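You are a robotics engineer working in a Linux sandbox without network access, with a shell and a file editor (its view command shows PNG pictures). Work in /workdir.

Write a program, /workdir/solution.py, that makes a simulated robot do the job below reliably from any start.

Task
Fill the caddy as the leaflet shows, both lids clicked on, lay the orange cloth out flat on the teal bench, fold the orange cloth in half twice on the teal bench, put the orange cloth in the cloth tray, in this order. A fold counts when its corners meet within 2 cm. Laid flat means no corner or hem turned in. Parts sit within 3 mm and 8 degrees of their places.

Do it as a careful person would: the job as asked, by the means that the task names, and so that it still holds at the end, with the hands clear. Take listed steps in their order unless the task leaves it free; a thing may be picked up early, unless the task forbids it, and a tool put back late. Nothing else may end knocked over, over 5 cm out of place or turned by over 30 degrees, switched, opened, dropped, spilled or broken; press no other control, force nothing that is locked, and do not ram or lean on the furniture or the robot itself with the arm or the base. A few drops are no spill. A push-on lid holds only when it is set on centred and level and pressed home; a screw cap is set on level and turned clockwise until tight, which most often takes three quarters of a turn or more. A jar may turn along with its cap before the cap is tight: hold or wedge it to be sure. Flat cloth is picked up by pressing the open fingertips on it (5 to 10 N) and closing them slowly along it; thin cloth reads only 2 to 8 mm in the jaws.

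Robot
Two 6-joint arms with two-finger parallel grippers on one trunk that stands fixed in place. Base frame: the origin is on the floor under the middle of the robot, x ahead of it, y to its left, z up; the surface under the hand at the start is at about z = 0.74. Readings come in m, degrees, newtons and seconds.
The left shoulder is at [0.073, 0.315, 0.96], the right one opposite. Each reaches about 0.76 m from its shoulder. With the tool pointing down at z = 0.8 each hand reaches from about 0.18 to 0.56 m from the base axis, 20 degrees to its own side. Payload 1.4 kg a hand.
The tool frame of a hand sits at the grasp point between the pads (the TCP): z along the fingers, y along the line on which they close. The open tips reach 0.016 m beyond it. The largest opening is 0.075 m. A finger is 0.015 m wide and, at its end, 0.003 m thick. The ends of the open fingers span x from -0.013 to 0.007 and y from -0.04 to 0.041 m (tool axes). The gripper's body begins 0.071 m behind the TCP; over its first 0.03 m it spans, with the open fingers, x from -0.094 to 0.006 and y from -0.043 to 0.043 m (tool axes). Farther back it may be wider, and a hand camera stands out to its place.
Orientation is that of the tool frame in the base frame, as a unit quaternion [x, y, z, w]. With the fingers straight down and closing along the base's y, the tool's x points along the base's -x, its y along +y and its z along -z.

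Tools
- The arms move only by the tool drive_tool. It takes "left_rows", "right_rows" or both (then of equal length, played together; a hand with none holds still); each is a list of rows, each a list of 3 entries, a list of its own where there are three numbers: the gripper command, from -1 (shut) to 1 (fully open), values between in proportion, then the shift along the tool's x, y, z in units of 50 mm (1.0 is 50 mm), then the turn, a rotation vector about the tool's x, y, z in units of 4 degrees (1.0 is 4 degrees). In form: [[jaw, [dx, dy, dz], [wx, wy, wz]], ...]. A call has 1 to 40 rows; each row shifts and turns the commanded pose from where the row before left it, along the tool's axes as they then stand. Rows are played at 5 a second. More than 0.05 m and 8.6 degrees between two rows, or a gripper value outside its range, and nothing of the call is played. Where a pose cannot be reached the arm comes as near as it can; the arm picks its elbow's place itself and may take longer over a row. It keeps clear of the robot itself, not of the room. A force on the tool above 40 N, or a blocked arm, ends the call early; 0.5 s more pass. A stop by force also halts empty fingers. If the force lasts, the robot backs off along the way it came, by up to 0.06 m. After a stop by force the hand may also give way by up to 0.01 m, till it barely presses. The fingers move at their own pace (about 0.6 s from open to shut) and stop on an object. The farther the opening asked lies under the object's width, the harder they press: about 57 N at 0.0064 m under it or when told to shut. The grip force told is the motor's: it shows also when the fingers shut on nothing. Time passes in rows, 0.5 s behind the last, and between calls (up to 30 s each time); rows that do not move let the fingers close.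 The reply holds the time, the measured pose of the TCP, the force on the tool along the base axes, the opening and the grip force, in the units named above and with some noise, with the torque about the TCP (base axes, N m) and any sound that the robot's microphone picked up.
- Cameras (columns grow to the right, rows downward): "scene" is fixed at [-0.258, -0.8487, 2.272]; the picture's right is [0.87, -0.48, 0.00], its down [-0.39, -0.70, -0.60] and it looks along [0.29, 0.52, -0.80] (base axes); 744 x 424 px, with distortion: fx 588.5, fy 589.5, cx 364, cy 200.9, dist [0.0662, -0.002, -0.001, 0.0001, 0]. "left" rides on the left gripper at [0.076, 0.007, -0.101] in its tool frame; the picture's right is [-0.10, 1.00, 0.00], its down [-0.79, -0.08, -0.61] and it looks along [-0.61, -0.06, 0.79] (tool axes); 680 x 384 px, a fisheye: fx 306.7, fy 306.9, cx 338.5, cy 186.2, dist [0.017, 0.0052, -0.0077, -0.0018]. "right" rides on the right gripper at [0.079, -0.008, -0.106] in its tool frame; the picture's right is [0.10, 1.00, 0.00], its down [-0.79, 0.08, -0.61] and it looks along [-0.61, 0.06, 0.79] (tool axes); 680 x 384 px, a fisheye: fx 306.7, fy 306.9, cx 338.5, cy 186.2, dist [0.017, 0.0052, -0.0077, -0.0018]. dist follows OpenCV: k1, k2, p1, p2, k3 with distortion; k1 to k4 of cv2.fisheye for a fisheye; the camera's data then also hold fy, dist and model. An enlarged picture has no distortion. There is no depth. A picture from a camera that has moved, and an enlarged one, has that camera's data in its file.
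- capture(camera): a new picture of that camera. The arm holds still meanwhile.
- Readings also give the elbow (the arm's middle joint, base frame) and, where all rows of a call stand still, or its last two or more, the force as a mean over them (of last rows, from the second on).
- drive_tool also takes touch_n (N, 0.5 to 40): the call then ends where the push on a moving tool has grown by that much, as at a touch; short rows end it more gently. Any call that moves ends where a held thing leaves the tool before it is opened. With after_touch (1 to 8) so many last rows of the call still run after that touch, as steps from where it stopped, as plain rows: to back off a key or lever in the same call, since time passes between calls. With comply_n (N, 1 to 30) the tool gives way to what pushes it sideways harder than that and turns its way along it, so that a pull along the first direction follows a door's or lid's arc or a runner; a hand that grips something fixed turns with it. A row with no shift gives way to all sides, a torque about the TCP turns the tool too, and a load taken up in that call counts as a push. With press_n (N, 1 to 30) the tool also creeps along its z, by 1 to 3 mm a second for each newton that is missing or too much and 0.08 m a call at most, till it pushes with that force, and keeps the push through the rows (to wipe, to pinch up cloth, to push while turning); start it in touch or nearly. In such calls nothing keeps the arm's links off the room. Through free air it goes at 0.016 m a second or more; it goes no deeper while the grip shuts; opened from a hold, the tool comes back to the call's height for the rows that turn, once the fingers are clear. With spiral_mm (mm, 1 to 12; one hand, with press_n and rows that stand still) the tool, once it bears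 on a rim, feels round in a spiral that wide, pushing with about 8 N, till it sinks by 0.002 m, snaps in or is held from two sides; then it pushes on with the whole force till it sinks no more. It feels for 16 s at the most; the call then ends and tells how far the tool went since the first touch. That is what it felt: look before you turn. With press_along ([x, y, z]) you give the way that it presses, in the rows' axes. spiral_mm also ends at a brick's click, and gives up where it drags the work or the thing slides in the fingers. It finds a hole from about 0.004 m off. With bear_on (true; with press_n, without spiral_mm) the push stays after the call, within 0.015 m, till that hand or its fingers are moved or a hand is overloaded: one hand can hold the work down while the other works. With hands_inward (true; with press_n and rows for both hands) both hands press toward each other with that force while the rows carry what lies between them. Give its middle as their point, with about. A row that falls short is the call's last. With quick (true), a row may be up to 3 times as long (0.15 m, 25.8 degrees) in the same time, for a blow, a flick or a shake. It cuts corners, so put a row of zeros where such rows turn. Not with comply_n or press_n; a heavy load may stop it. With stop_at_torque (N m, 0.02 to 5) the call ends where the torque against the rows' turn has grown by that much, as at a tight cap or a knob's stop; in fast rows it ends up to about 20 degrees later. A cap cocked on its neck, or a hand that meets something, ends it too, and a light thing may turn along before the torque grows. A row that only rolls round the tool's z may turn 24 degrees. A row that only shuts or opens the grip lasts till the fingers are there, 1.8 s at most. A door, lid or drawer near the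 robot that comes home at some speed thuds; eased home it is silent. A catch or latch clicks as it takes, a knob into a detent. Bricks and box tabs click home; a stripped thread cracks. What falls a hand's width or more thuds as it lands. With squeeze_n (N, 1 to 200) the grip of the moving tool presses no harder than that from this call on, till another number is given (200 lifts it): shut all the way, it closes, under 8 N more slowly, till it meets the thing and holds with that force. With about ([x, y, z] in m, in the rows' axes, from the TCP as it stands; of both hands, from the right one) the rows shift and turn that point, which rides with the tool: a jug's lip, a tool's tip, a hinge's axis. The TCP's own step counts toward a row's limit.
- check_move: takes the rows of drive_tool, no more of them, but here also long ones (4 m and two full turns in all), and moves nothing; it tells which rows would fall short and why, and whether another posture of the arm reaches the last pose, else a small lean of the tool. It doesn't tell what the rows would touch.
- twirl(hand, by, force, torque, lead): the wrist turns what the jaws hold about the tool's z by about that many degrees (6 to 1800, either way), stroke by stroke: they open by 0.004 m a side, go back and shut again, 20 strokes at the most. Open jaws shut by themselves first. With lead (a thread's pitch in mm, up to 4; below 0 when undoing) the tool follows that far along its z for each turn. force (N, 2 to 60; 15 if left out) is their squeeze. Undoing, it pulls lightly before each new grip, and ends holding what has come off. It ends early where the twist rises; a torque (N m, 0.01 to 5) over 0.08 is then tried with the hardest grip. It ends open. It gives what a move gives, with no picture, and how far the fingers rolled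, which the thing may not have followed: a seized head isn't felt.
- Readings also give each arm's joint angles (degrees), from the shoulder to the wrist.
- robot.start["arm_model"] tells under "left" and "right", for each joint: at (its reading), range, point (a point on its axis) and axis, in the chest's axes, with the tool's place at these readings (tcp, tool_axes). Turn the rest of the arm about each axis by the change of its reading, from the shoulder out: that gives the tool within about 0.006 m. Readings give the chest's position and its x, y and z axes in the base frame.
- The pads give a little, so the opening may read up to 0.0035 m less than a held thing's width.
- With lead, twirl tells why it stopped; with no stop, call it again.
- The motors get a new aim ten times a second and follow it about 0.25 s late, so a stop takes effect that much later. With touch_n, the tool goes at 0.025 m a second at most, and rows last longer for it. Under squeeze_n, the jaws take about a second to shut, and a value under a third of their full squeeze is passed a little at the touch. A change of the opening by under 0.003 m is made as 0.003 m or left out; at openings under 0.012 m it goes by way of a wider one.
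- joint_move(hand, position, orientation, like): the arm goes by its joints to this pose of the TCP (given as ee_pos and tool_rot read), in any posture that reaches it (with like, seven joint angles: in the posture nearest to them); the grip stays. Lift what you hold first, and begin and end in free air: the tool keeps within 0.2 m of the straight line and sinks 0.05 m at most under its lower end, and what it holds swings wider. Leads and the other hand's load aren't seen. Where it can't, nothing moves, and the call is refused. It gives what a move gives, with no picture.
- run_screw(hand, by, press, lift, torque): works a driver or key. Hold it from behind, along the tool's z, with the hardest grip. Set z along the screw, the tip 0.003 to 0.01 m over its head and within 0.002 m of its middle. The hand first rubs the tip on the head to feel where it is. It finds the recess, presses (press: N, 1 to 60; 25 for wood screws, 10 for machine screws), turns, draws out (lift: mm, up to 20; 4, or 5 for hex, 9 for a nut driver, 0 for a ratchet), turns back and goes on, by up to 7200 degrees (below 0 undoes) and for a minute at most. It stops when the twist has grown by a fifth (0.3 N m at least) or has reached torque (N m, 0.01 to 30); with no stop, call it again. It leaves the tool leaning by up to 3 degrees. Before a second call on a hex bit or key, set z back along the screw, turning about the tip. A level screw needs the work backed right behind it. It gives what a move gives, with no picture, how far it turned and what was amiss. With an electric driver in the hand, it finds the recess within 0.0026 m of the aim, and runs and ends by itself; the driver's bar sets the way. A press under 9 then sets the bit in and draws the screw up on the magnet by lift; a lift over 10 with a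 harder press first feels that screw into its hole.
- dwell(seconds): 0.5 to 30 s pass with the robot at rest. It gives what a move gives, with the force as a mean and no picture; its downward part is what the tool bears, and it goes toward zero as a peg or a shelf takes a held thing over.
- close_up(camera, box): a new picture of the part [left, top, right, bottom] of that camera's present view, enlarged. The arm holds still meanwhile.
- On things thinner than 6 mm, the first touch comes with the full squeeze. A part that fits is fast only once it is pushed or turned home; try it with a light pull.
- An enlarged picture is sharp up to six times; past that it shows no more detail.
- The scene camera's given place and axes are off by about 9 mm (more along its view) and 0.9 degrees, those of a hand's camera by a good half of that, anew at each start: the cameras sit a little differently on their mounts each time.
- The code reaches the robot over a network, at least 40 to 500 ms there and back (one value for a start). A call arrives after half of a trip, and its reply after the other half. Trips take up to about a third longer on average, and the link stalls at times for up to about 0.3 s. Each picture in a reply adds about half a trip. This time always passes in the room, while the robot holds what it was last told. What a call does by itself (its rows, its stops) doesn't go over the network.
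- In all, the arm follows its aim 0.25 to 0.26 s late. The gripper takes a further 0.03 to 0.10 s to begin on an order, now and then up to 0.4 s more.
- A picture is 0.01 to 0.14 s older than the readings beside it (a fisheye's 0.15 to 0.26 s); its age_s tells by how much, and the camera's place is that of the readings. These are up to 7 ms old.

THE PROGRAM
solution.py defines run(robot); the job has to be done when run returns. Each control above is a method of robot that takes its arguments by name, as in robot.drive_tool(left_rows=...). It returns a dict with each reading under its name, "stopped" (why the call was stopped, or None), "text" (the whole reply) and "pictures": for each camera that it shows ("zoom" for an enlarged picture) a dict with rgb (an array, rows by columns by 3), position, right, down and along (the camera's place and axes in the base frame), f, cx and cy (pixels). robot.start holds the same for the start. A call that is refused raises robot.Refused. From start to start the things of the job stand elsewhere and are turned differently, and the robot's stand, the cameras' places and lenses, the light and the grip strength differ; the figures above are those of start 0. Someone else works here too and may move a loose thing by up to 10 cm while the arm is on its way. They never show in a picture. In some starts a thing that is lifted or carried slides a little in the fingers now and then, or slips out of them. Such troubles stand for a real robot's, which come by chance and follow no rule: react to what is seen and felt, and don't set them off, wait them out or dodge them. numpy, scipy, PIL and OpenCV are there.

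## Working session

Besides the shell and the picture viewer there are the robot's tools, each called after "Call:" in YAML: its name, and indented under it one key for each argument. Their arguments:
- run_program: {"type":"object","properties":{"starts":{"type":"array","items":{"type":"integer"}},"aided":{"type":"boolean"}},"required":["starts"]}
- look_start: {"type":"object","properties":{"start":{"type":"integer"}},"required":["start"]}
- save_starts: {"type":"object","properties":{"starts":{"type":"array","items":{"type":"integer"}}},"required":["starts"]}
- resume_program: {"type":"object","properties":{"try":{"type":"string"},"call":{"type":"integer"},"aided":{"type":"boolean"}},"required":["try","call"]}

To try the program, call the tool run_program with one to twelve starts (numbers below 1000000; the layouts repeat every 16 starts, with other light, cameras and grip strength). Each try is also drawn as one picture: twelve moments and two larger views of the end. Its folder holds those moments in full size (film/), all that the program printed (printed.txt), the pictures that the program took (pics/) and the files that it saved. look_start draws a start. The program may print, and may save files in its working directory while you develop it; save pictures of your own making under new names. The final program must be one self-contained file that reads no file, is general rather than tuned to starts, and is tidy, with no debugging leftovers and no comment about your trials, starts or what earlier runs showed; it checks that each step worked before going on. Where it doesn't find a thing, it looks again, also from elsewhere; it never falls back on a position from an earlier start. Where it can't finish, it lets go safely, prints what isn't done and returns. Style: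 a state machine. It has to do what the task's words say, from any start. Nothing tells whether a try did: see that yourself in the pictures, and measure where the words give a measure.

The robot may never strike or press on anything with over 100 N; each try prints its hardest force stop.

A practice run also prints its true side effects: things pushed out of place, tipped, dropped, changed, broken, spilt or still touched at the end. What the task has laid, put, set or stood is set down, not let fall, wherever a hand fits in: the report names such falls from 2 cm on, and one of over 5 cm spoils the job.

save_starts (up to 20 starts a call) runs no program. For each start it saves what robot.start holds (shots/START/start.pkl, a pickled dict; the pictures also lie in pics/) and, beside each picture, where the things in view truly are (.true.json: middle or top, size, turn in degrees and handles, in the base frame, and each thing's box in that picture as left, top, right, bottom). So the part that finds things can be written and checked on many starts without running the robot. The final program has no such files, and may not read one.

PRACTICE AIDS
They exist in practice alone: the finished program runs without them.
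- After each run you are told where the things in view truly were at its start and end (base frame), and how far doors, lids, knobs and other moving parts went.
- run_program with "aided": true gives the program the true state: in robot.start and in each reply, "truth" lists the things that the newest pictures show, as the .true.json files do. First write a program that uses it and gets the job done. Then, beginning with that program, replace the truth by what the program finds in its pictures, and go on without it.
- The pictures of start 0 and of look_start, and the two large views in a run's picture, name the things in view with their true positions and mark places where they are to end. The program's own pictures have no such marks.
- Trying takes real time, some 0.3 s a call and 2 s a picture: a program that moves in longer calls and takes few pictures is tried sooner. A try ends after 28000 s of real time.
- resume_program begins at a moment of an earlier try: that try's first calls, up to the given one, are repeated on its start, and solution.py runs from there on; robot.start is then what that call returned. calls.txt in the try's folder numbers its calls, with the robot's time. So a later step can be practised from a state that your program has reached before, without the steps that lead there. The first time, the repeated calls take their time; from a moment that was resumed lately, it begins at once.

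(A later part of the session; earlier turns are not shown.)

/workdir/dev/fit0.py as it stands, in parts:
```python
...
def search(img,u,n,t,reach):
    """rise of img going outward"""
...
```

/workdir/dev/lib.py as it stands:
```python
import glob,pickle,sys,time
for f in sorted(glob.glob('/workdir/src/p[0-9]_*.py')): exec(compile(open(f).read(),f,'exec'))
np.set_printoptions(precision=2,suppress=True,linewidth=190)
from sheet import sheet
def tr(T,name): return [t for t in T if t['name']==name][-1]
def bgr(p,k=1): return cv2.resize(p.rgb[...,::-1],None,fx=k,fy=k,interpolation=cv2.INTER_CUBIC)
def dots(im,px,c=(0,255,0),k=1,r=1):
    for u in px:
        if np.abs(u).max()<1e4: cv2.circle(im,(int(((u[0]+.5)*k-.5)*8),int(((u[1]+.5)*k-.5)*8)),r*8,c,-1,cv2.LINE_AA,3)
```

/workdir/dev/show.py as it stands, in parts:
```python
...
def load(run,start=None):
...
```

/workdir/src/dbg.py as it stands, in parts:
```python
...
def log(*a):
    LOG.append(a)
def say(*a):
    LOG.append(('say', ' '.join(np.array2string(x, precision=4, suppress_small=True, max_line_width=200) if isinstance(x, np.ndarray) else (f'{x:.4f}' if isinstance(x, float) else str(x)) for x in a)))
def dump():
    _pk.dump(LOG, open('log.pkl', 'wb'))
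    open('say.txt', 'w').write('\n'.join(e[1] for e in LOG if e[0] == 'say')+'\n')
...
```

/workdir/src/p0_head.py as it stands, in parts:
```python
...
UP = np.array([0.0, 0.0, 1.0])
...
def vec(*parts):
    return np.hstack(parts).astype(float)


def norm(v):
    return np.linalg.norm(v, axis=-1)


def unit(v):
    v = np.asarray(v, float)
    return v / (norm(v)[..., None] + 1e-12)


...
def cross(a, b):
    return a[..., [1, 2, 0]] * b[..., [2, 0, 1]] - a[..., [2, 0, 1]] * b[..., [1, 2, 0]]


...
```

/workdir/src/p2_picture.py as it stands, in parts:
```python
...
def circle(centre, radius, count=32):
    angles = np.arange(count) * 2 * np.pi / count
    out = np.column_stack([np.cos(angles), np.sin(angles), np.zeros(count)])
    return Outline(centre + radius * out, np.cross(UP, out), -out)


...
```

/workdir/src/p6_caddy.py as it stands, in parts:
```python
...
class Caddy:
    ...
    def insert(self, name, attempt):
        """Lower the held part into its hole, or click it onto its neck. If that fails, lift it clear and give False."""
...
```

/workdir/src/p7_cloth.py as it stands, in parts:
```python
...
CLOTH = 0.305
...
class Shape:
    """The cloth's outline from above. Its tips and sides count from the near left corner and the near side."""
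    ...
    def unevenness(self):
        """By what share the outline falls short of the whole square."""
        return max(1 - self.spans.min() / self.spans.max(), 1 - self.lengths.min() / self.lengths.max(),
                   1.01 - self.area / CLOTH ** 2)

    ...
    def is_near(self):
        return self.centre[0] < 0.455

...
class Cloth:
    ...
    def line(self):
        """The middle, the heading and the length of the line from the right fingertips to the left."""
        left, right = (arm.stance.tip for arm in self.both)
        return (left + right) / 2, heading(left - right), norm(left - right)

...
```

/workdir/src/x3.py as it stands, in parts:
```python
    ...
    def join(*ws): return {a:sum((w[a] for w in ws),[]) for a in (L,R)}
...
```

View /workdir/v/a.png

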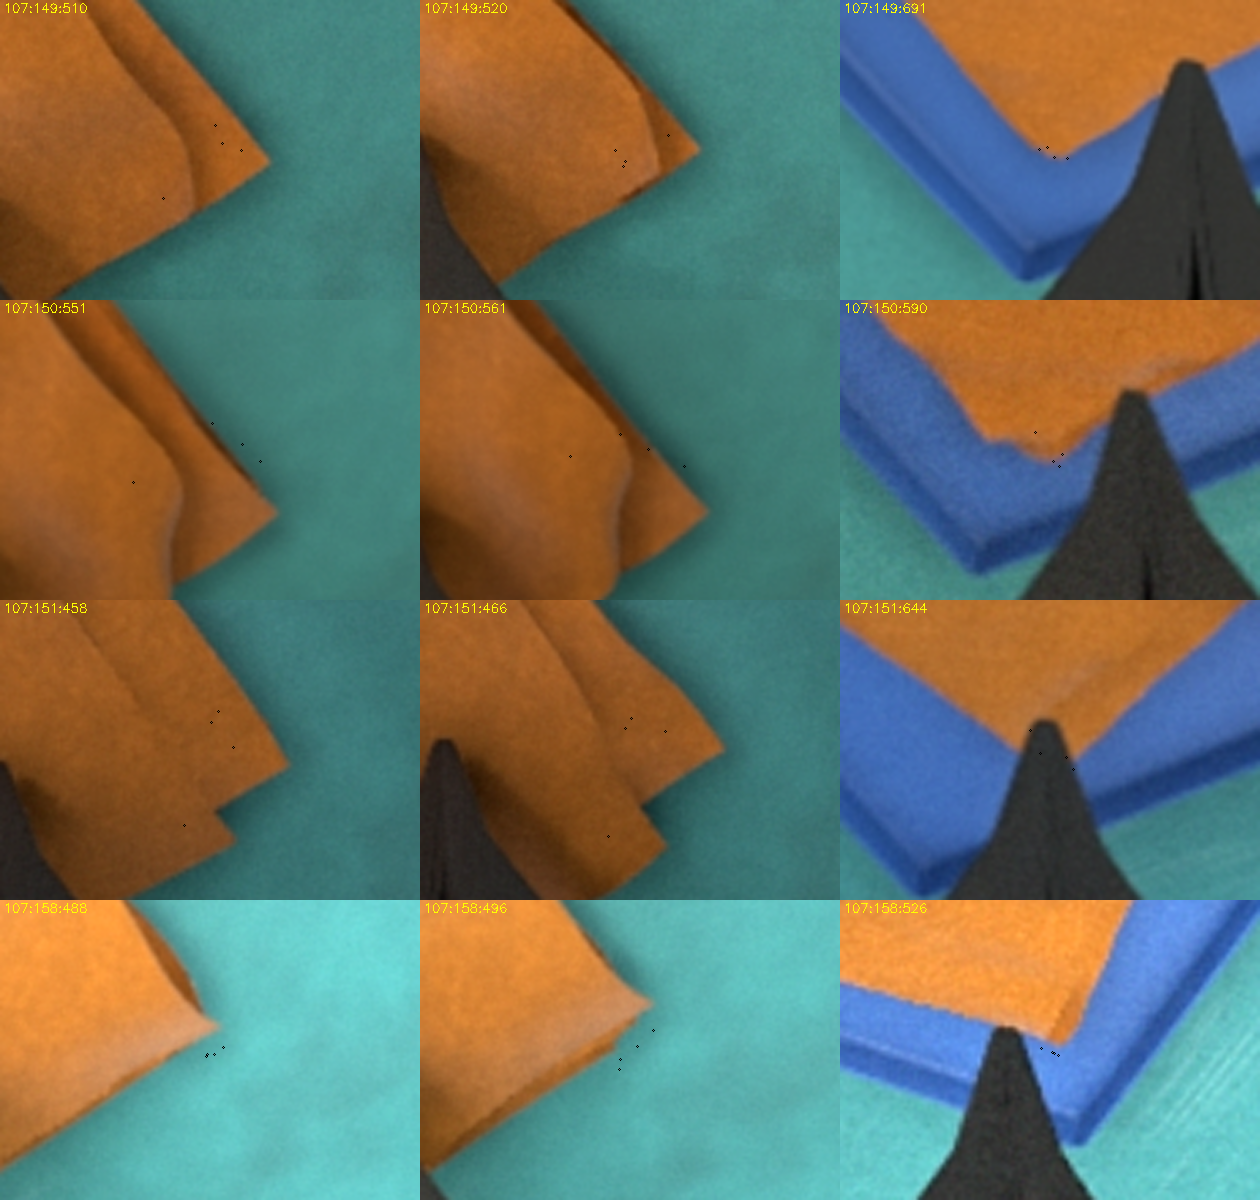

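```bash
cd /workdir/dev; cat > tk.py <<'E'
import sys,pickle,numpy as np,re
sys.path.insert(0,'.')
from mkfl import *
LOG=pickle.load(open(sys.argv[1]+'/log.pkl','rb')); act='start'; out=[]
for e in LOG:
    if e[0]=='say' and e[1].startswith('checkpoint'): act=e[1].split()[2]
    if e[0]=='say' and e[1].startswith('TROUBLE'): act+='!'
    if e[0]=='see' and e[2]=='cloth':
        try: s=Shape(e[3])
        except Exception: continue
        c=e[5]
        if s.area<.85*CLOTH**2: out.append('%s A%.2f'%(act[:4],s.area/CLOTH**2)); continue
        o=[int(np.argmin(norm((c-k)[:,:2]))) for k in s.corners]; c=c[o]
        ins=((s.corners-c)*s.diagonals).sum(1); ins-= (ins-np.sort(ins)[0]*0)[[2,3,0,1]]*0
        out.append('%s%s%s A%.2f in %s z %s bl %s'%(act[:6],'!'*('!' in act),'N' if s.is_near() else 'F',s.area/CLOTH**2,(ins*1e3).round().astype(int),(c[:,2]*1e3-740).round().astype(int),((norm(s.corners-s.centre)-s.spans)*1e3).round().astype(int)))
print(sys.argv[1].split('/')[-1]); print('\n'.join('   '+o for o in out))
E
for s in 147 149 150 153 144 145 158; do python3 tk.py ../runs/107_start$s | sed 's/  */ /g'; done
```

```text
107_start147
 choo A0.33
 spre A0.28
 spre A0.35
 spre A0.41
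 spreadN A0.90 in [41 13 4 15] z [ 1 11 11 1] bl [28 14 2 2]
 spre A0.69
 spre A0.75
 spre A0.72
 spre A0.68
 spre A0.79
 drag_cN A1.00 in [-4 36 7 4] z [ 9 1 7 14] bl [-8 23 8 3]
 drag_cF A1.03 in [-3 33 0 3] z [ 9 1 9 21] bl [-6 18 2 1]
 drag_cN A1.03 in [-1 26 1 4] z [ 8 1 9 21] bl [-4 13 3 1]
 drag_cF A1.03 in [-1 32 -4 2] z [ 8 1 8 20] bl [-5 16 -1 1]
 drag_cN A1.03 in [-3 29 -1 2] z [ 7 1 8 20] bl [-6 17 2 0]
 spreadF A0.86 in [ 4 15 -12 1] z [ 1 10 1 8] bl [ -6 11 -16 1]
 drag_cN A0.99 in [ 24 7 -2 -12] z [ 1 10 13 11] bl [ 12 2 -3 -12]
 drag_cF A1.02 in [27 8 -5 -7] z [ 1 10 9 11] bl [14 2 -4 -7]
 drag_cN A1.01 in [23 2 -5 -6] z [ 1 8 9 10] bl [11 0 -3 -4]
107_start149
 choo A0.36
 spre A0.72
 spre A0.78
 drag_cF A0.99 in [23 5 -7 38] z [1 1 5 1] bl [19 10 -1 18]
 drag_cN A1.02 in [ 9 -2 -5 25] z [13 6 5 1] bl [ 2 1 0 10]
 drag_cF A1.03 in [ 8 1 -6 28] z [11 6 7 1] bl [ 1 0 -2 14]
 drag_cN A1.03 in [-1 -1 -3 23] z [5 6 6 1] bl [-1 -1 -1 13]
 spreadN A1.00 in [14 8 14 4] z [1 2 1 5] bl [11 10 13 6]
 drag_cF A1.02 in [10 4 39 -3] z [1 7 2 7] bl [11 7 21 -1]
 drag_cN A1.00 in [ 5 10 24 -4] z [1 4 1 6] bl [-3 12 13 -1]
 spreadN A0.93 in [ 4 21 1 20] z [8 2 3 1] bl [-2 18 7 17]
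 drag_cF A1.00 in [-2 13 -6 28] z [ 5 12 4 1] bl [-3 7 0 18]
 drag_cN A1.01 in [-4 7 -6 9] z [ 5 12 3 1] bl [-7 3 2 9]
107_start150
 choo A0.34
 spre A0.71
 spre A0.76
 drag_cF A0.98 in [ 10 19 -10 50] z [17 20 1 1] bl [ 8 7 -2 27]
 drag_cN A1.00 in [ 8 14 -11 35] z [16 9 1 1] bl [ 9 9 -1 15]
 drag_cF A1.02 in [ 4 15 -5 35] z [16 9 1 1] bl [ 1 7 -1 15]
 drag_cN A1.01 in [ 7 15 -10 34] z [16 8 1 1] bl [ 5 11 0 15]
 spre A0.74
 drag_cF A0.85 in [31 3 32 11] z [13 1 2 23] bl [24 9 16 -8]
 spre A0.78
 spreadN A0.87 in [ 6 17 13 12] z [ 1 1 14 12] bl [-14 7 11 11]
 drag_cF A0.99 in [ 5 32 -9 2] z [1 1 9 4] bl [ 7 22 -8 7]
 drag_cN A1.03 in [ 4 22 -5 -1] z [1 1 8 3] bl [ 6 13 -2 4]
 drag_cF A1.03 in [ 1 10 -6 0] z [1 1 9 5] bl [ 4 9 -3 3]
 drag_cN A1.04 in [ 2 8 -6 -1] z [1 1 8 5] bl [ 4 8 -4 2]
107_start153
 choo A0.29
 spre A0.70
 spre A0.67
 spre A0.73
 drag_cF A0.94 in [34 -3 -3 -2] z [24 1 1 1] bl [15 1 1 5]
 drag_cN A1.03 in [29 -2 -2 -5] z [17 1 1 1] bl [12 1 1 1]
 drag_cF A1.03 in [26 2 -3 -5] z [17 1 1 1] bl [7 4 2 1]
 drag_cN A1.03 in [24 -5 -3 -4] z [13 1 1 1] bl [ 8 -2 1 3]
107_start144
 choo A0.31
 spreadN A0.90 in [12 11 9 42] z [6 4 1 1] bl [ 4 8 14 15]
 spre A0.80
 spreadN A0.99 in [24 4 2 2] z [ 1 12 1 8] bl [18 -1 5 2]
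 drag_cF A1.03 in [ 4 5 -1 -2] z [ 1 11 1 13] bl [ 7 0 4 -3]
 drag_cN A1.03 in [ 2 0 -2 -1] z [ 1 7 1 10] bl [ 2 -3 6 -1]
107_start145
 choo A0.31
 spre A0.36
 spre A0.41
 spreadF A0.87 in [ 3 25 6 3] z [1 1 1 4] bl [ 5 11 -3 -5]
 spre A0.82
 drag_cN A0.97 in [10 1 -2 -5] z [1 1 1 1] bl [16 5 3 -1]
 drag_cF A1.00 in [ 6 4 -8 -6] z [1 1 1 1] bl [11 7 -2 0]
 drag_cN A1.03 in [-2 -3 -4 -3] z [1 1 1 1] bl [ 3 5 2 -1]
107_start158
 choo A0.32
 spre A0.27
 spre A0.45
 spre A0.73
 spre A0.77
 drag_cF A0.98 in [ 3 11 43 1] z [ 1 14 1 7] bl [ 7 4 18 1]
 drag_cN A0.98 in [-6 7 27 -1] z [ 1 10 1 7] bl [-4 4 12 2]
 drag_cF A1.00 in [-6 7 26 -5] z [ 1 12 1 7] bl [ 0 2 12 -4]
 drag_cN A1.00 in [-6 3 4 -3] z [ 1 12 1 7] bl [-5 -2 11 0]
 spreadF A0.90 in [ 1 7 -15 -13] z [ 1 1 1 20] bl [ 5 10 -14 -18]
 drag_cN A1.00 in [ -6 5 -10 -5] z [ 1 1 1 12] bl [-3 7 -2 -1]
```

```bash
cd /workdir/dev; cat > tk2.py <<'E'
import sys,pickle
from mkfl import *
LOG=pickle.load(open(sys.argv[1]+'/log.pkl','rb')); out=[]; act=''
for e in LOG:
    if e[0]=='say' and e[1].startswith('checkpoint'): act=e[1].split()[2]
    if e[0]=='see' and e[2]=='cloth': out.append((sys.argv[1].split('/')[-1],e[1],act,e[3],e[5]))
pickle.dump(out,open('tk_%s.pkl'%sys.argv[1].split('/')[-1],'wb'))
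E
time (ls -d ../runs/10[4567]_* | xargs -P2 -n1 python3 tk2.py 2>&1 | tail -3)
cat > tk3.py <<'E'
import glob
from mkfl import *
R=[]
for f in sorted(glob.glob('tk_*.pkl')):
    for run,n,act,o,c in pickle.load(open(f,'rb')):
        try: s=Shape(o)
        except Exception: continue
        if s.area<.95*CLOTH**2 or not act.startswith('drag'): continue
        od=[int(np.argmin(norm((c-k)[:,:2]))) for k in s.corners]; c=c[od]
        if len(set(od))<4: continue
        c=c-vec(np.median((c-s.corners)[:,:2],0),0)
        ins=((s.corners-c)*s.diagonals).sum(1); bl=norm(s.corners-s.centre)-s.spans
        for i in range(4):
            way=s.diagonals[i]; d=s.spans[i]-(s.outline-s.centre)@way; lat=(s.outline-s.centre)@cross(way,UP)
            br=[np.ptp(lat[d<k]) for k in (.0025,.005,.008)]
            R.append((run,n,i,s.is_near(),ins[i]*1e3,c[i,2]*1e3-740,bl[i]*1e3,*(np.array(br)*1e3),s.unevenness()))
A=np.array([r[4:] for r in R],float)
print(len(A))
for name,m in (('flat',(A[:,0]<6)&(A[:,1]<9)),('kink up',(A[:,0]<14)&(A[:,1]>=9)),('half',(A[:,0]>=6)&(A[:,0]<16)&(A[:,1]<9)),('under',(A[:,0]>=16)&(A[:,1]<5)),('over',(A[:,0]>=14)&(A[:,1]>=5))):
    print(name,m.sum(),*[np.percentile(A[m,k],[2,10,50,90,98]).round(0).astype(int) for k in (2,3,4,5)])
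pickle.dump(R,open('tkR.pkl','wb'))
import matplotlib; matplotlib.use('Agg'); import matplotlib.pyplot as P
f,ax=P.subplots(1,2,figsize=(12,5.5))
for a,k in zip(ax,(3,4)):
    j=np.random.randn(len(A))*.3
    a.scatter(A[:,2],A[:,k]+j,c=np.where(A[:,0]>=16,np.where(A[:,1]<5,'r','m'),np.where(A[:,1]>=9,'c',np.where(A[:,0]>=6,'orange','g'))),s=10); a.grid()
P.tight_layout(); P.savefig('/workdir/v/a.png',dpi=85)
E
python3 tk3.py
```

```text
984
flat 726 [-7 -3  2  7 10] [ 3  3  6 11 17] [ 8  8 13 20 24] [11 14 18 25 31]
kink up 160 [-12  -7  -1   5  10] [ 1  3  6 11 17] [ 7  8 11 18 26] [12 14 17 24 34]
half 59 [-1  3 11 15 20] [ 3  4 11 30 35] [ 9 11 20 40 43] [12 17 28 45 47]
under 32 [ 9 12 15 22 26] [ 5  6 16 37 43] [14 17 31 44 47] [23 25 40 51 53]
over 7 [ 6  6  8 13 14] [ 6  6  7 18 22] [11 11 16 27 28] [16 16 20 33 36]
real	0m16.057s
user	0m25.185s
sys	0m5.311s
Traceback (most recent call last):
  File "/workdir/dev/tk3.py", line 22, in <module>
    import matplotlib; matplotlib.use('Agg'); import matplotlib.pyplot as P
    ^^^^^^^^^^^^^^^^^
ModuleNotFoundError: No module named 'matplotlib'
```

```bash
cd /workdir/dev; cat > tk3.py <<'E'
import glob
from mkfl import *
from scipy.ndimage import gaussian_filter1d as G
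def keen(o,tip,r,sm=1):
    o=G(o,sm,axis=0,mode='wrap'); best=180
    for i in np.flatnonzero(norm(o-tip)<.03):
        ring=np.roll(o,-i,0)-o[i]; far=np.flatnonzero(norm(ring)>r); a,b=unit(ring[far[0]]),unit(ring[far[-1]])
        best=min(best,np.degrees(np.arccos(a@b)))
    return best
R=[]
for f in sorted(glob.glob('tk_*.pkl')):
    for run,n,act,o,c in pickle.load(open(f,'rb')):
        try: s=Shape(o)
        except Exception: continue
        if s.area<.95*CLOTH**2 or not act.startswith('drag'): continue
        od=[int(np.argmin(norm((c-k)[:,:2]))) for k in s.corners]; c=c[od]
        if len(set(od))<4: continue
        c=c-vec(np.median((c-s.corners)[:,:2],0),0)
        ins=((s.corners-c)*s.diagonals).sum(1); bl=norm(s.corners-s.centre)-s.spans
        for i in range(4):
            R.append((run,n,i,s.is_near(),ins[i]*1e3,c[i,2]*1e3-740,bl[i]*1e3,*[keen(s.outline,s.tips[i],r) for r in (.010,.015,.021)]))
A=np.array([r[4:] for r in R],float); N=np.array([r[3] for r in R])
for name,m in (('flat',(A[:,0]<6)&(A[:,1]<9)),('kink up',(A[:,0]<14)&(A[:,1]>=9)),('half',(A[:,0]>=6)&(A[:,0]<16)&(A[:,1]<9)),('under',(A[:,0]>=16)&(A[:,1]<5)),('over',(A[:,0]>=14)&(A[:,1]>=5))):
    m=m&N; print(name,m.sum(),*[np.percentile(A[m,k],[2,10,50,90,98]).round(0).astype(int) for k in (2,3,4,5)])
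im=np.full((600,900,3),255,np.uint8)
for a,nr in zip(A,N):
    if nr:
        col=((0,0,255) if a[1]<5 else (255,0,255)) if a[0]>=16 else (255,200,0) if a[1]>=9 else (0,160,255) if a[0]>=6 else (0,160,0)
        cv2.circle(im,(int(300+a[2]*20),int(600-(a[4]-65)*7)),3,col,-1)
for b in range(-10,30,5): cv2.putText(im,str(b),(300+b*20,595),0,.4,(0,0,0)); cv2.line(im,(300+b*20,0),(300+b*20,580),(220,220,220))
for b in range(70,150,10): cv2.putText(im,str(b),(2,600-(b-65)*7),0,.4,(0,0,0)); cv2.line(im,(30,600-(b-65)*7),(900,600-(b-65)*7),(220,220,220))
cv2.imwrite('/workdir/v/a.png',im)
E
python3 tk3.py
```

```text
flat 406 [-7 -3  2  6  9] [ 82  93 108 129 140] [ 82  91 103 118 128] [ 80  89  99 111 118]
kink up 82 [-10  -6   0   6   9] [ 83  87 102 119 133] [ 81  86  98 113 130] [ 79  83  95 109 122]
half 29 [-2  4 11 14 19] [ 90 101 124 136 140] [ 90  96 124 134 137] [ 88  97 122 132 137]
under 15 [10 11 13 16 22] [110 115 132 144 147] [109 113 126 136 140] [106 113 125 131 134]
over 4 [ 6  7 10 14 14] [102 104 110 124 129] [100 100 103 120 126] [ 96  96  98 116 121]
```

View /workdir/v/a.png

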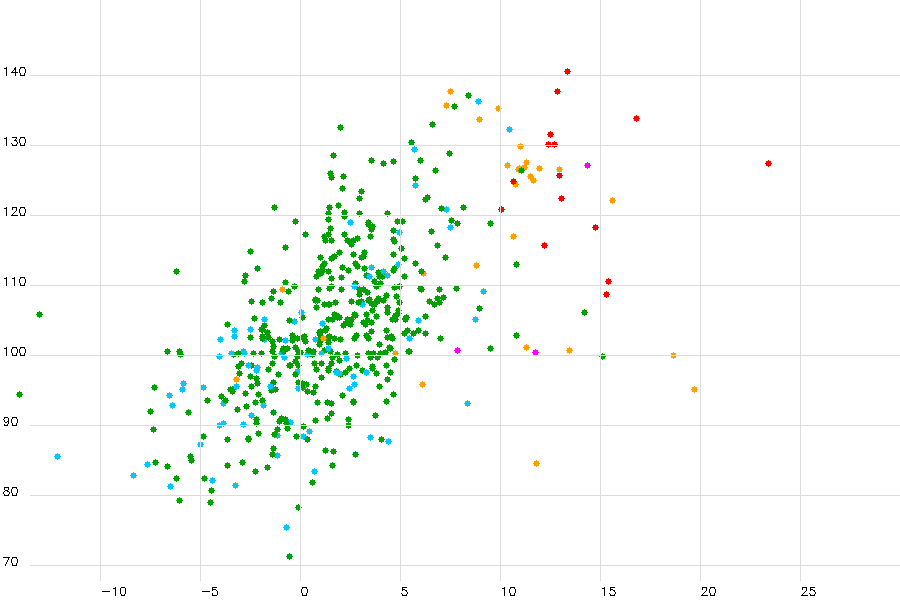

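```bash
cd /workdir/runs; for d in 10[4567]_*; do awk -v d=$d '/^see packet/{p=$0} /shut w/{w=$2} /^see tray/{sub(/.*MAX/,"",p); t=$0; sub(/.*MAX/,"",t); print d,w,"B",p," T",t}' $d/say.txt; done | sed 's/, /,/g; s/_start/:/'; sed -n '/def adopt/,/^    def [a-z]/p' ../src/p3_survey.py; grep -n "box" ../src/p[3-8]*.py
```

```text
104:64 w6.5 B  19 xy 19 [[1,2,1],[1,-12,6],[-1,4,11],[-2,7,1]]  T  21 xy 20 [[6,-1,5],[-5,-13,10],[-3,7,12],[3,7,5]]
104:66 w8.4 B  22 xy 17 [[3,-8,1],[-1,4,20],[1,9,6],[-3,-5,1]]  T  19 xy 19 [[2,-1,5],[0,-10,13],[-2,10,12],[0,1,5]]
104:67 w11.9 B  12 xy 12 [[4,-5,1],[0,2,10],[0,-1,2],[-5,4,3]]  T  14 xy 14 [[2,3,5],[3,-5,12],[1,-4,7],[-6,6,9]]
104:68 w9.3 B  27 xy 24 [[4,4,2],[6,5,13],[4,2,3],[-13,-12,2]]  T  23 xy 21 [[5,7,6],[7,-5,20],[0,8,7],[-11,-8,6]]
104:70 w2.4 B  8 xy 7 [[-1,1,1],[1,-3,6],[1,4,1],[-2,-3,2]]  T  20 xy 20 [[-3,5,5],[8,-12,9],[0,6,6],[-4,3,6]]
104:70 w2.4 B  8 xy 7 [[-1,1,1],[1,-3,6],[1,4,1],[-2,-3,2]]  T  20 xy 20 [[-3,5,5],[8,-12,9],[0,6,6],[-4,3,6]]
104:70 w4.4 B  11 xy 8 [[1,-1,1],[3,-4,10],[-1,3,11],[-4,2,3]]  T  32 xy 30 [[1,8,5],[6,-21,17],[-3,5,17],[-3,8,6]]
104:71 w2.0 B  21 xy 21 [[-1,5,1],[6,-14,9],[-4,6,8],[-2,4,2]]  T  44 xy 44 [[-6,12,5],[21,-23,10],[-8,3,13],[-7,9,6]]
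104:72 w11.9 B  18 xy 12 [[2,-2,1],[-2,7,16],[1,-5,2],[0,1,1]]  T  18 xy 10 [[1,3,5],[-2,-1,22],[0,-6,6],[0,5,5]]
105:100 w12.3 B  17 xy 10 [[2,1,2],[1,3,19],[-2,-7,15],[0,2,3]]  T  21 xy 18 [[1,7,8],[1,-4,24],[-2,-10,19],[0,8,8]]
105:100 w12.3 B  17 xy 10 [[2,1,2],[1,3,19],[-2,-7,15],[0,2,3]]  T  20 xy 17 [[1,6,7],[1,-4,23],[-2,-10,19],[0,7,8]]
105:104 w12.2 B  5 xy 5 [[1,0,1],[1,1,6],[0,-3,5],[-2,2,5]]  T  9 xy 9 [[0,5,7],[3,-4,10],[0,-4,10],[-2,4,12]]
105:104 w12.2 B  5 xy 5 [[1,0,1],[1,1,6],[0,-3,5],[-2,2,5]]  T  9 xy 9 [[-1,5,7],[3,-4,10],[1,-4,10],[-3,4,12]]
105:84 w8.4 B  9 xy 8 [[4,-3,2],[-4,-1,5],[0,6,4],[1,-3,3]]  T  14 xy 14 [[5,1,6],[-4,-9,8],[-1,5,9],[1,2,8]]
105:84 w8.4 B  9 xy 8 [[4,-3,2],[-4,-1,5],[0,6,4],[1,-3,3]]  T  14 xy 14 [[5,1,6],[-4,-9,8],[-1,5,9],[1,2,8]]
105:88 w11.9 B  13 xy 12 [[1,-4,1],[-2,8,6],[0,-2,6],[1,0,3]]  T  11 xy 11 [[-1,3,5],[2,-3,12],[-1,-5,11],[0,6,7]]
105:88 w11.9 B  13 xy 12 [[1,-4,1],[-2,8,6],[0,-2,6],[1,0,3]]  T  10 xy 10 [[-1,2,5],[2,-3,12],[-2,-5,10],[1,5,8]]
105:92 w6.6 B  12 xy 6 [[-4,0,1],[3,1,12],[3,-2,1],[-2,0,2]]  T  28 xy 27 [[-10,7,5],[12,-8,15],[8,-7,5],[-9,9,6]]
105:92 w6.6 B  12 xy 6 [[-4,0,1],[3,1,12],[3,-2,1],[-2,0,2]]  T  28 xy 27 [[-10,7,5],[12,-9,16],[8,-7,5],[-10,9,6]]
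105:96 w11.6 B  9 xy 5 [[0,-1,1],[0,3,10],[-1,-3,7],[-1,1,1]]  T  15 xy 10 [[0,5,5],[1,-4,18],[0,-6,12],[0,5,6]]
105:96 w11.6 B  9 xy 5 [[0,-1,1],[0,3,10],[-1,-3,7],[-1,1,1]]  T  15 xy 10 [[0,5,5],[1,-4,18],[0,-6,12],[0,5,6]]
106:112 w8.7 B  64 xy 58 [[14,-21,1],[-34,12,29],[12,7,9],[8,1,2]]  T  48 xy 40 [[11,-17,5],[-27,-2,32],[10,9,13],[7,8,6]]
106:114 w11.6 B  14 xy 13 [[3,-7,5],[-4,5,9],[-2,2,8],[2,-1,7]]  T  10 xy 10 [[1,1,10],[-3,-5,12],[0,-1,11],[2,4,12]]
106:116 w6.4 B  19 xy 19 [[5,-8,1],[-5,9,1],[-3,6,1],[3,-6,1]]  T  8 xy 8 [[4,0,5],[0,-1,8],[-4,2,7],[1,0,6]]
106:120 w12.0 B  14 xy 14 [[0,-6,0],[1,8,4],[1,-3,4],[-1,-1,1]]  T  10 xy 10 [[0,2,5],[2,-1,12],[-1,-6,10],[0,4,7]]
106:127 w11.2 B  8 xy 8 [[1,-3,1],[-1,2,5],[-2,4,2],[2,-4,1]]  T  16 xy 15 [[0,3,5],[4,-9,12],[-3,5,8],[-1,2,6]]
106:132 w9.0 B  9 xy 9 [[-1,-4,1],[0,3,3],[3,4,2],[-3,-4,2]]  T  12 xy 12 [[0,1,5],[4,-8,8],[1,4,7],[-3,2,6]]
106:136 w12.3 B  12 xy 9 [[3,-2,1],[-3,5,9],[3,-3,1],[-4,1,1]]  T  11 xy 8 [[2,3,6],[-1,-3,15],[1,-4,6],[-3,4,6]]
106:140 w8.7 B  12 xy 11 [[2,-5,4],[-4,2,12],[0,6,6],[1,-2,5]]  T  20 xy 20 [[2,0,8],[1,-12,15],[-3,8,10],[1,3,9]]
106:143 w12.2 B  17 xy 16 [[6,-6,1],[-4,8,8],[-3,2,6],[2,-4,1]]  T  10 xy 6 [[4,1,5],[-2,-1,14],[-3,-2,12],[1,2,6]]
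107:144 w11.8 B  15 xy 12 [[2,-4,1],[-2,8,10],[2,-1,7],[0,-3,3]]  T  18 xy 16 [[0,5,7],[6,-10,16],[-3,1,16],[-3,3,13]]
107:145 w6.0 B  27 xy 27 [[2,-15,1],[-5,12,1],[0,5,2],[1,-1,1]]  T  7 xy 6 [[-2,-4,5],[-2,3,6],[2,-1,6],[2,2,5]]
107:147 w10.6 B  35 xy 35 [[-2,-21,5],[-3,9,18],[-3,14,1],[9,-1,5]]  T  30 xy 28 [[-7,-10,10],[4,-12,25],[-4,15,13],[6,7,12]]
107:149 w4.0 B  44 xy 44 [[10,-17,2],[-17,18,8],[0,8,1],[6,-9,1]]  T  21 xy 15 [[6,-1,5],[-9,-1,20],[0,2,11],[3,0,5]]
107:150 w8.5 B  18 xy 17 [[4,1,1],[-7,-7,6],[5,7,2],[-2,0,2]]  T  23 xy 23 [[3,5,5],[-1,-16,10],[1,7,8],[-3,3,6]]
107:151 w7.4 B  37 xy 37 [[9,-22,1],[-1,8,6],[-7,12,5],[-2,1,1]]  T  25 xy 24 [[6,-1,7],[2,-16,11],[-5,8,15],[-2,8,5]]
107:153 w8.5 B  25 xy 24 [[-10,-14,0],[2,7,6],[1,8,6],[6,-1,1]]  T  24 xy 23 [[-2,0,5],[11,-10,6],[-6,6,13],[-1,3,7]]
107:157 w12.2 B  16 xy 16 [[3,-7,1],[-2,9,1],[-3,0,2],[2,-2,1]]  T  7 xy 7 [[2,1,5],[1,-1,7],[-4,-3,7],[1,2,5]]
107:158 w8.4 B  16 xy 14 [[5,-5,2],[-4,7,9],[-2,2,7],[1,-3,6]]  T  12 xy 8 [[4,3,8],[1,-5,12],[-3,2,18],[-1,1,15]]
    def adopt(self, picture, arm):
        """Pose a fresh picture by the calibration and mask the gripper in it."""
        read = arm.chain.forward(arm.q)
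        picture.arm, picture.q = arm, arm.q
        picture.mount = Pose(to_local(read, picture.pose.p), read.R.T @ picture.pose.R)
        self._aim(picture, vec(self.state, np.zeros(6)))
        picture.unmasked, picture.opening = picture.clear, arm.width
        self._mask(picture)
        return picture

    def _mask(self, picture):
        picture.clear = picture.unmasked.copy()
        doubt = np.sqrt(np.diag(self.spread)[self.first[picture.arm]:][:3].mean())
        for points in finger_points(picture.opening, 0.001 + doubt):
            for part in (points[:18], points[9:]):
                picture.hide(to_world(picture.tool, part))
        picture.hide(to_world(picture.tool, block([-0.1, -0.06, -0.13], [0.007, 0.06, -0.062 + doubt], 6)))

    def _slopes(self, picture, edges, name, state):
        """How the edges' misses depend on the state."""
        arm, first, g = picture.arm, self.first[picture.arm], edges.slopes
        slopes = np.zeros((len(g), len(state)))
        swivel = np.cross(edges.points - picture.pose.p, g)
        slopes[:, first:first + 6] = -np.hstack([g @ picture.tool.R, swivel @ picture.tool.R])
        if name is not None:
            twist = -np.hstack([g, np.cross(edges.points - picture.tool.p, g)])
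            slopes[:, first + 6:first + 19] = twist @ arm.error_jacobian(picture.q)
            slopes[:, -6:] = twist
            index = FIXTURES[name].index
            slopes[:, index:index + 2] = g[:, :2]
            slopes[:, index + 2] = np.cross(edges.points - self.pose_of(name, state).p, g)[:, 2]
        return slopes

    def _prior(self):
        return vec(self.state, np.zeros(6)), block_diag(np.linalg.inv(self.spread), np.diag(PICTURE_SPREAD ** -2))

    def _accept(self, picture, state, information):
        self.state, self.spread = state[:-6], np.linalg.inv(information)[:-6, :-6]
        self._aim(picture, state)
        self._share()

    def _share(self):
        for arm, first in self.first.items():
            arm.errors = self.state[first + 6:first + 19]

    def observe_fingers(self, picture):
../src/p3_survey.py:20:def box_outline(fixture, eye):
../src/p3_survey.py:166:            outline = box_outline(fixture, to_local(pose, picture.pose.p))
../src/p4_hands.py:24:    def look(self, arm, box=None, fixtures=(), search=False):
../src/p4_hands.py:26:        picture = self.survey.adopt(self.picture(arm.name, box), arm)
```

```bash
cd /workdir/runs; python3 - <<'E'
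import glob,re
for d in sorted(glob.glob('10[67]_*')):
    rows=[];n=0
    for l in open(d+'/say.txt'):
        if l.startswith('checkpoint') and 'draw_top' in l:
            n+=1
        if l.startswith('  top') and n==1:
            m=re.search(r'tip (\[.*?\]) hem (\S+) (.*)',l); t=eval(m[1]); c=eval(m[3])
            rows.append('%d:%.0f(%d,%d|%d)'%(t[1],float(m[2]),c[1][1],c[2][1],max(c[0][1],c[3][1])))
    if rows: print(d[:3],d[9:],' '.join(rows))
E
```

```text
106 112 -42:2(-2,-8|-11) -38:2(-4,-8|-11) -35:2(0,-8|-11) -29:3(9,-8|-11) -25:6(17,-5|-11)
106 114 -44:8(3,4|2) -42:8(5,4|2) -38:12(9,5|3)
106 116 -42:5(-3,-2|-3) -38:6(1,-1|-3) -34:10(5,2|-3)
106 120 -44:7(1,-5|1) -41:9(4,-5|1) -36:14(9,-2|1)
106 127 -44:2(-11,0|-2) -43:2(-11,0|-2) -40:3(-9,0|-2) -37:2(-4,0|-2) -35:3(-4,-1|-2) -30:6(2,3|-2)
106 132 -43:6(-7,1|-3) -39:7(-3,1|-3) -37:10(-1,3|-3)
106 136 -45:8(4,1|5) -42:11(7,1|5)
106 140 -48:6(-5,4|1) -47:6(-5,4|1) -46:6(-5,4|1) -46:7(-4,4|1) -41:7(0,4|1) -39:8(2,5|1) -36:12(5,8|1)
106 143 -46:0(-2,-5|-7) -45:1(-2,-4|-7) -44:2(-2,-4|-7) -42:2(-1,-4|-7) -38:5(2,-2|-7)
107 144 -47:4(-2,-5|-6) -45:4(-1,-4|-6) -42:8(2,-4|-6) -37:14(8,-4|-6)
107 145 -44:7(3,0|2) -42:9(6,3|2) -38:13(10,7|2)
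107 147 -46:5(-4,2|-1) -42:9(2,6|-1) -38:13(7,10|-1)
107 149 -45:6(-10,4|2) -44:6(-10,4|2) -40:6(-7,4|2) -35:7(-2,5|2) -33:10(1,7|2) -28:16(7,13|2)
107 150 -46:4(-16,3|2) -45:4(-16,3|2) -45:4(-16,3|2) -41:5(-14,3|2) -38:5(-11,3|3) -34:9(-7,7|3)
107 151 -39:4(-14,2|3) -37:5(-14,3|3) -36:6(-14,3|3) -36:6(-14,3|3) -32:10(-12,7|3)
107 153 -44:4(1,3|0) -43:5(2,3|-1) -42:6(2,3|-1) -42:6(2,3|-1) -37:10(6,7|0)
107 154 -47:13(11,3|-8) -44:16(14,5|-8) -40:18(17,8|-8)
107 157 -47:5(5,-3|-1) -47:6(5,-3|-1) -45:8(5,-2|-1) -41:10(7,-2|-1) -39:13(10,1|-1)
107 158 -44:6(4,2|1) -43:6(4,2|1) -41:6(5,2|2) -38:8(8,4|2) -36:11(10,6|2)
```

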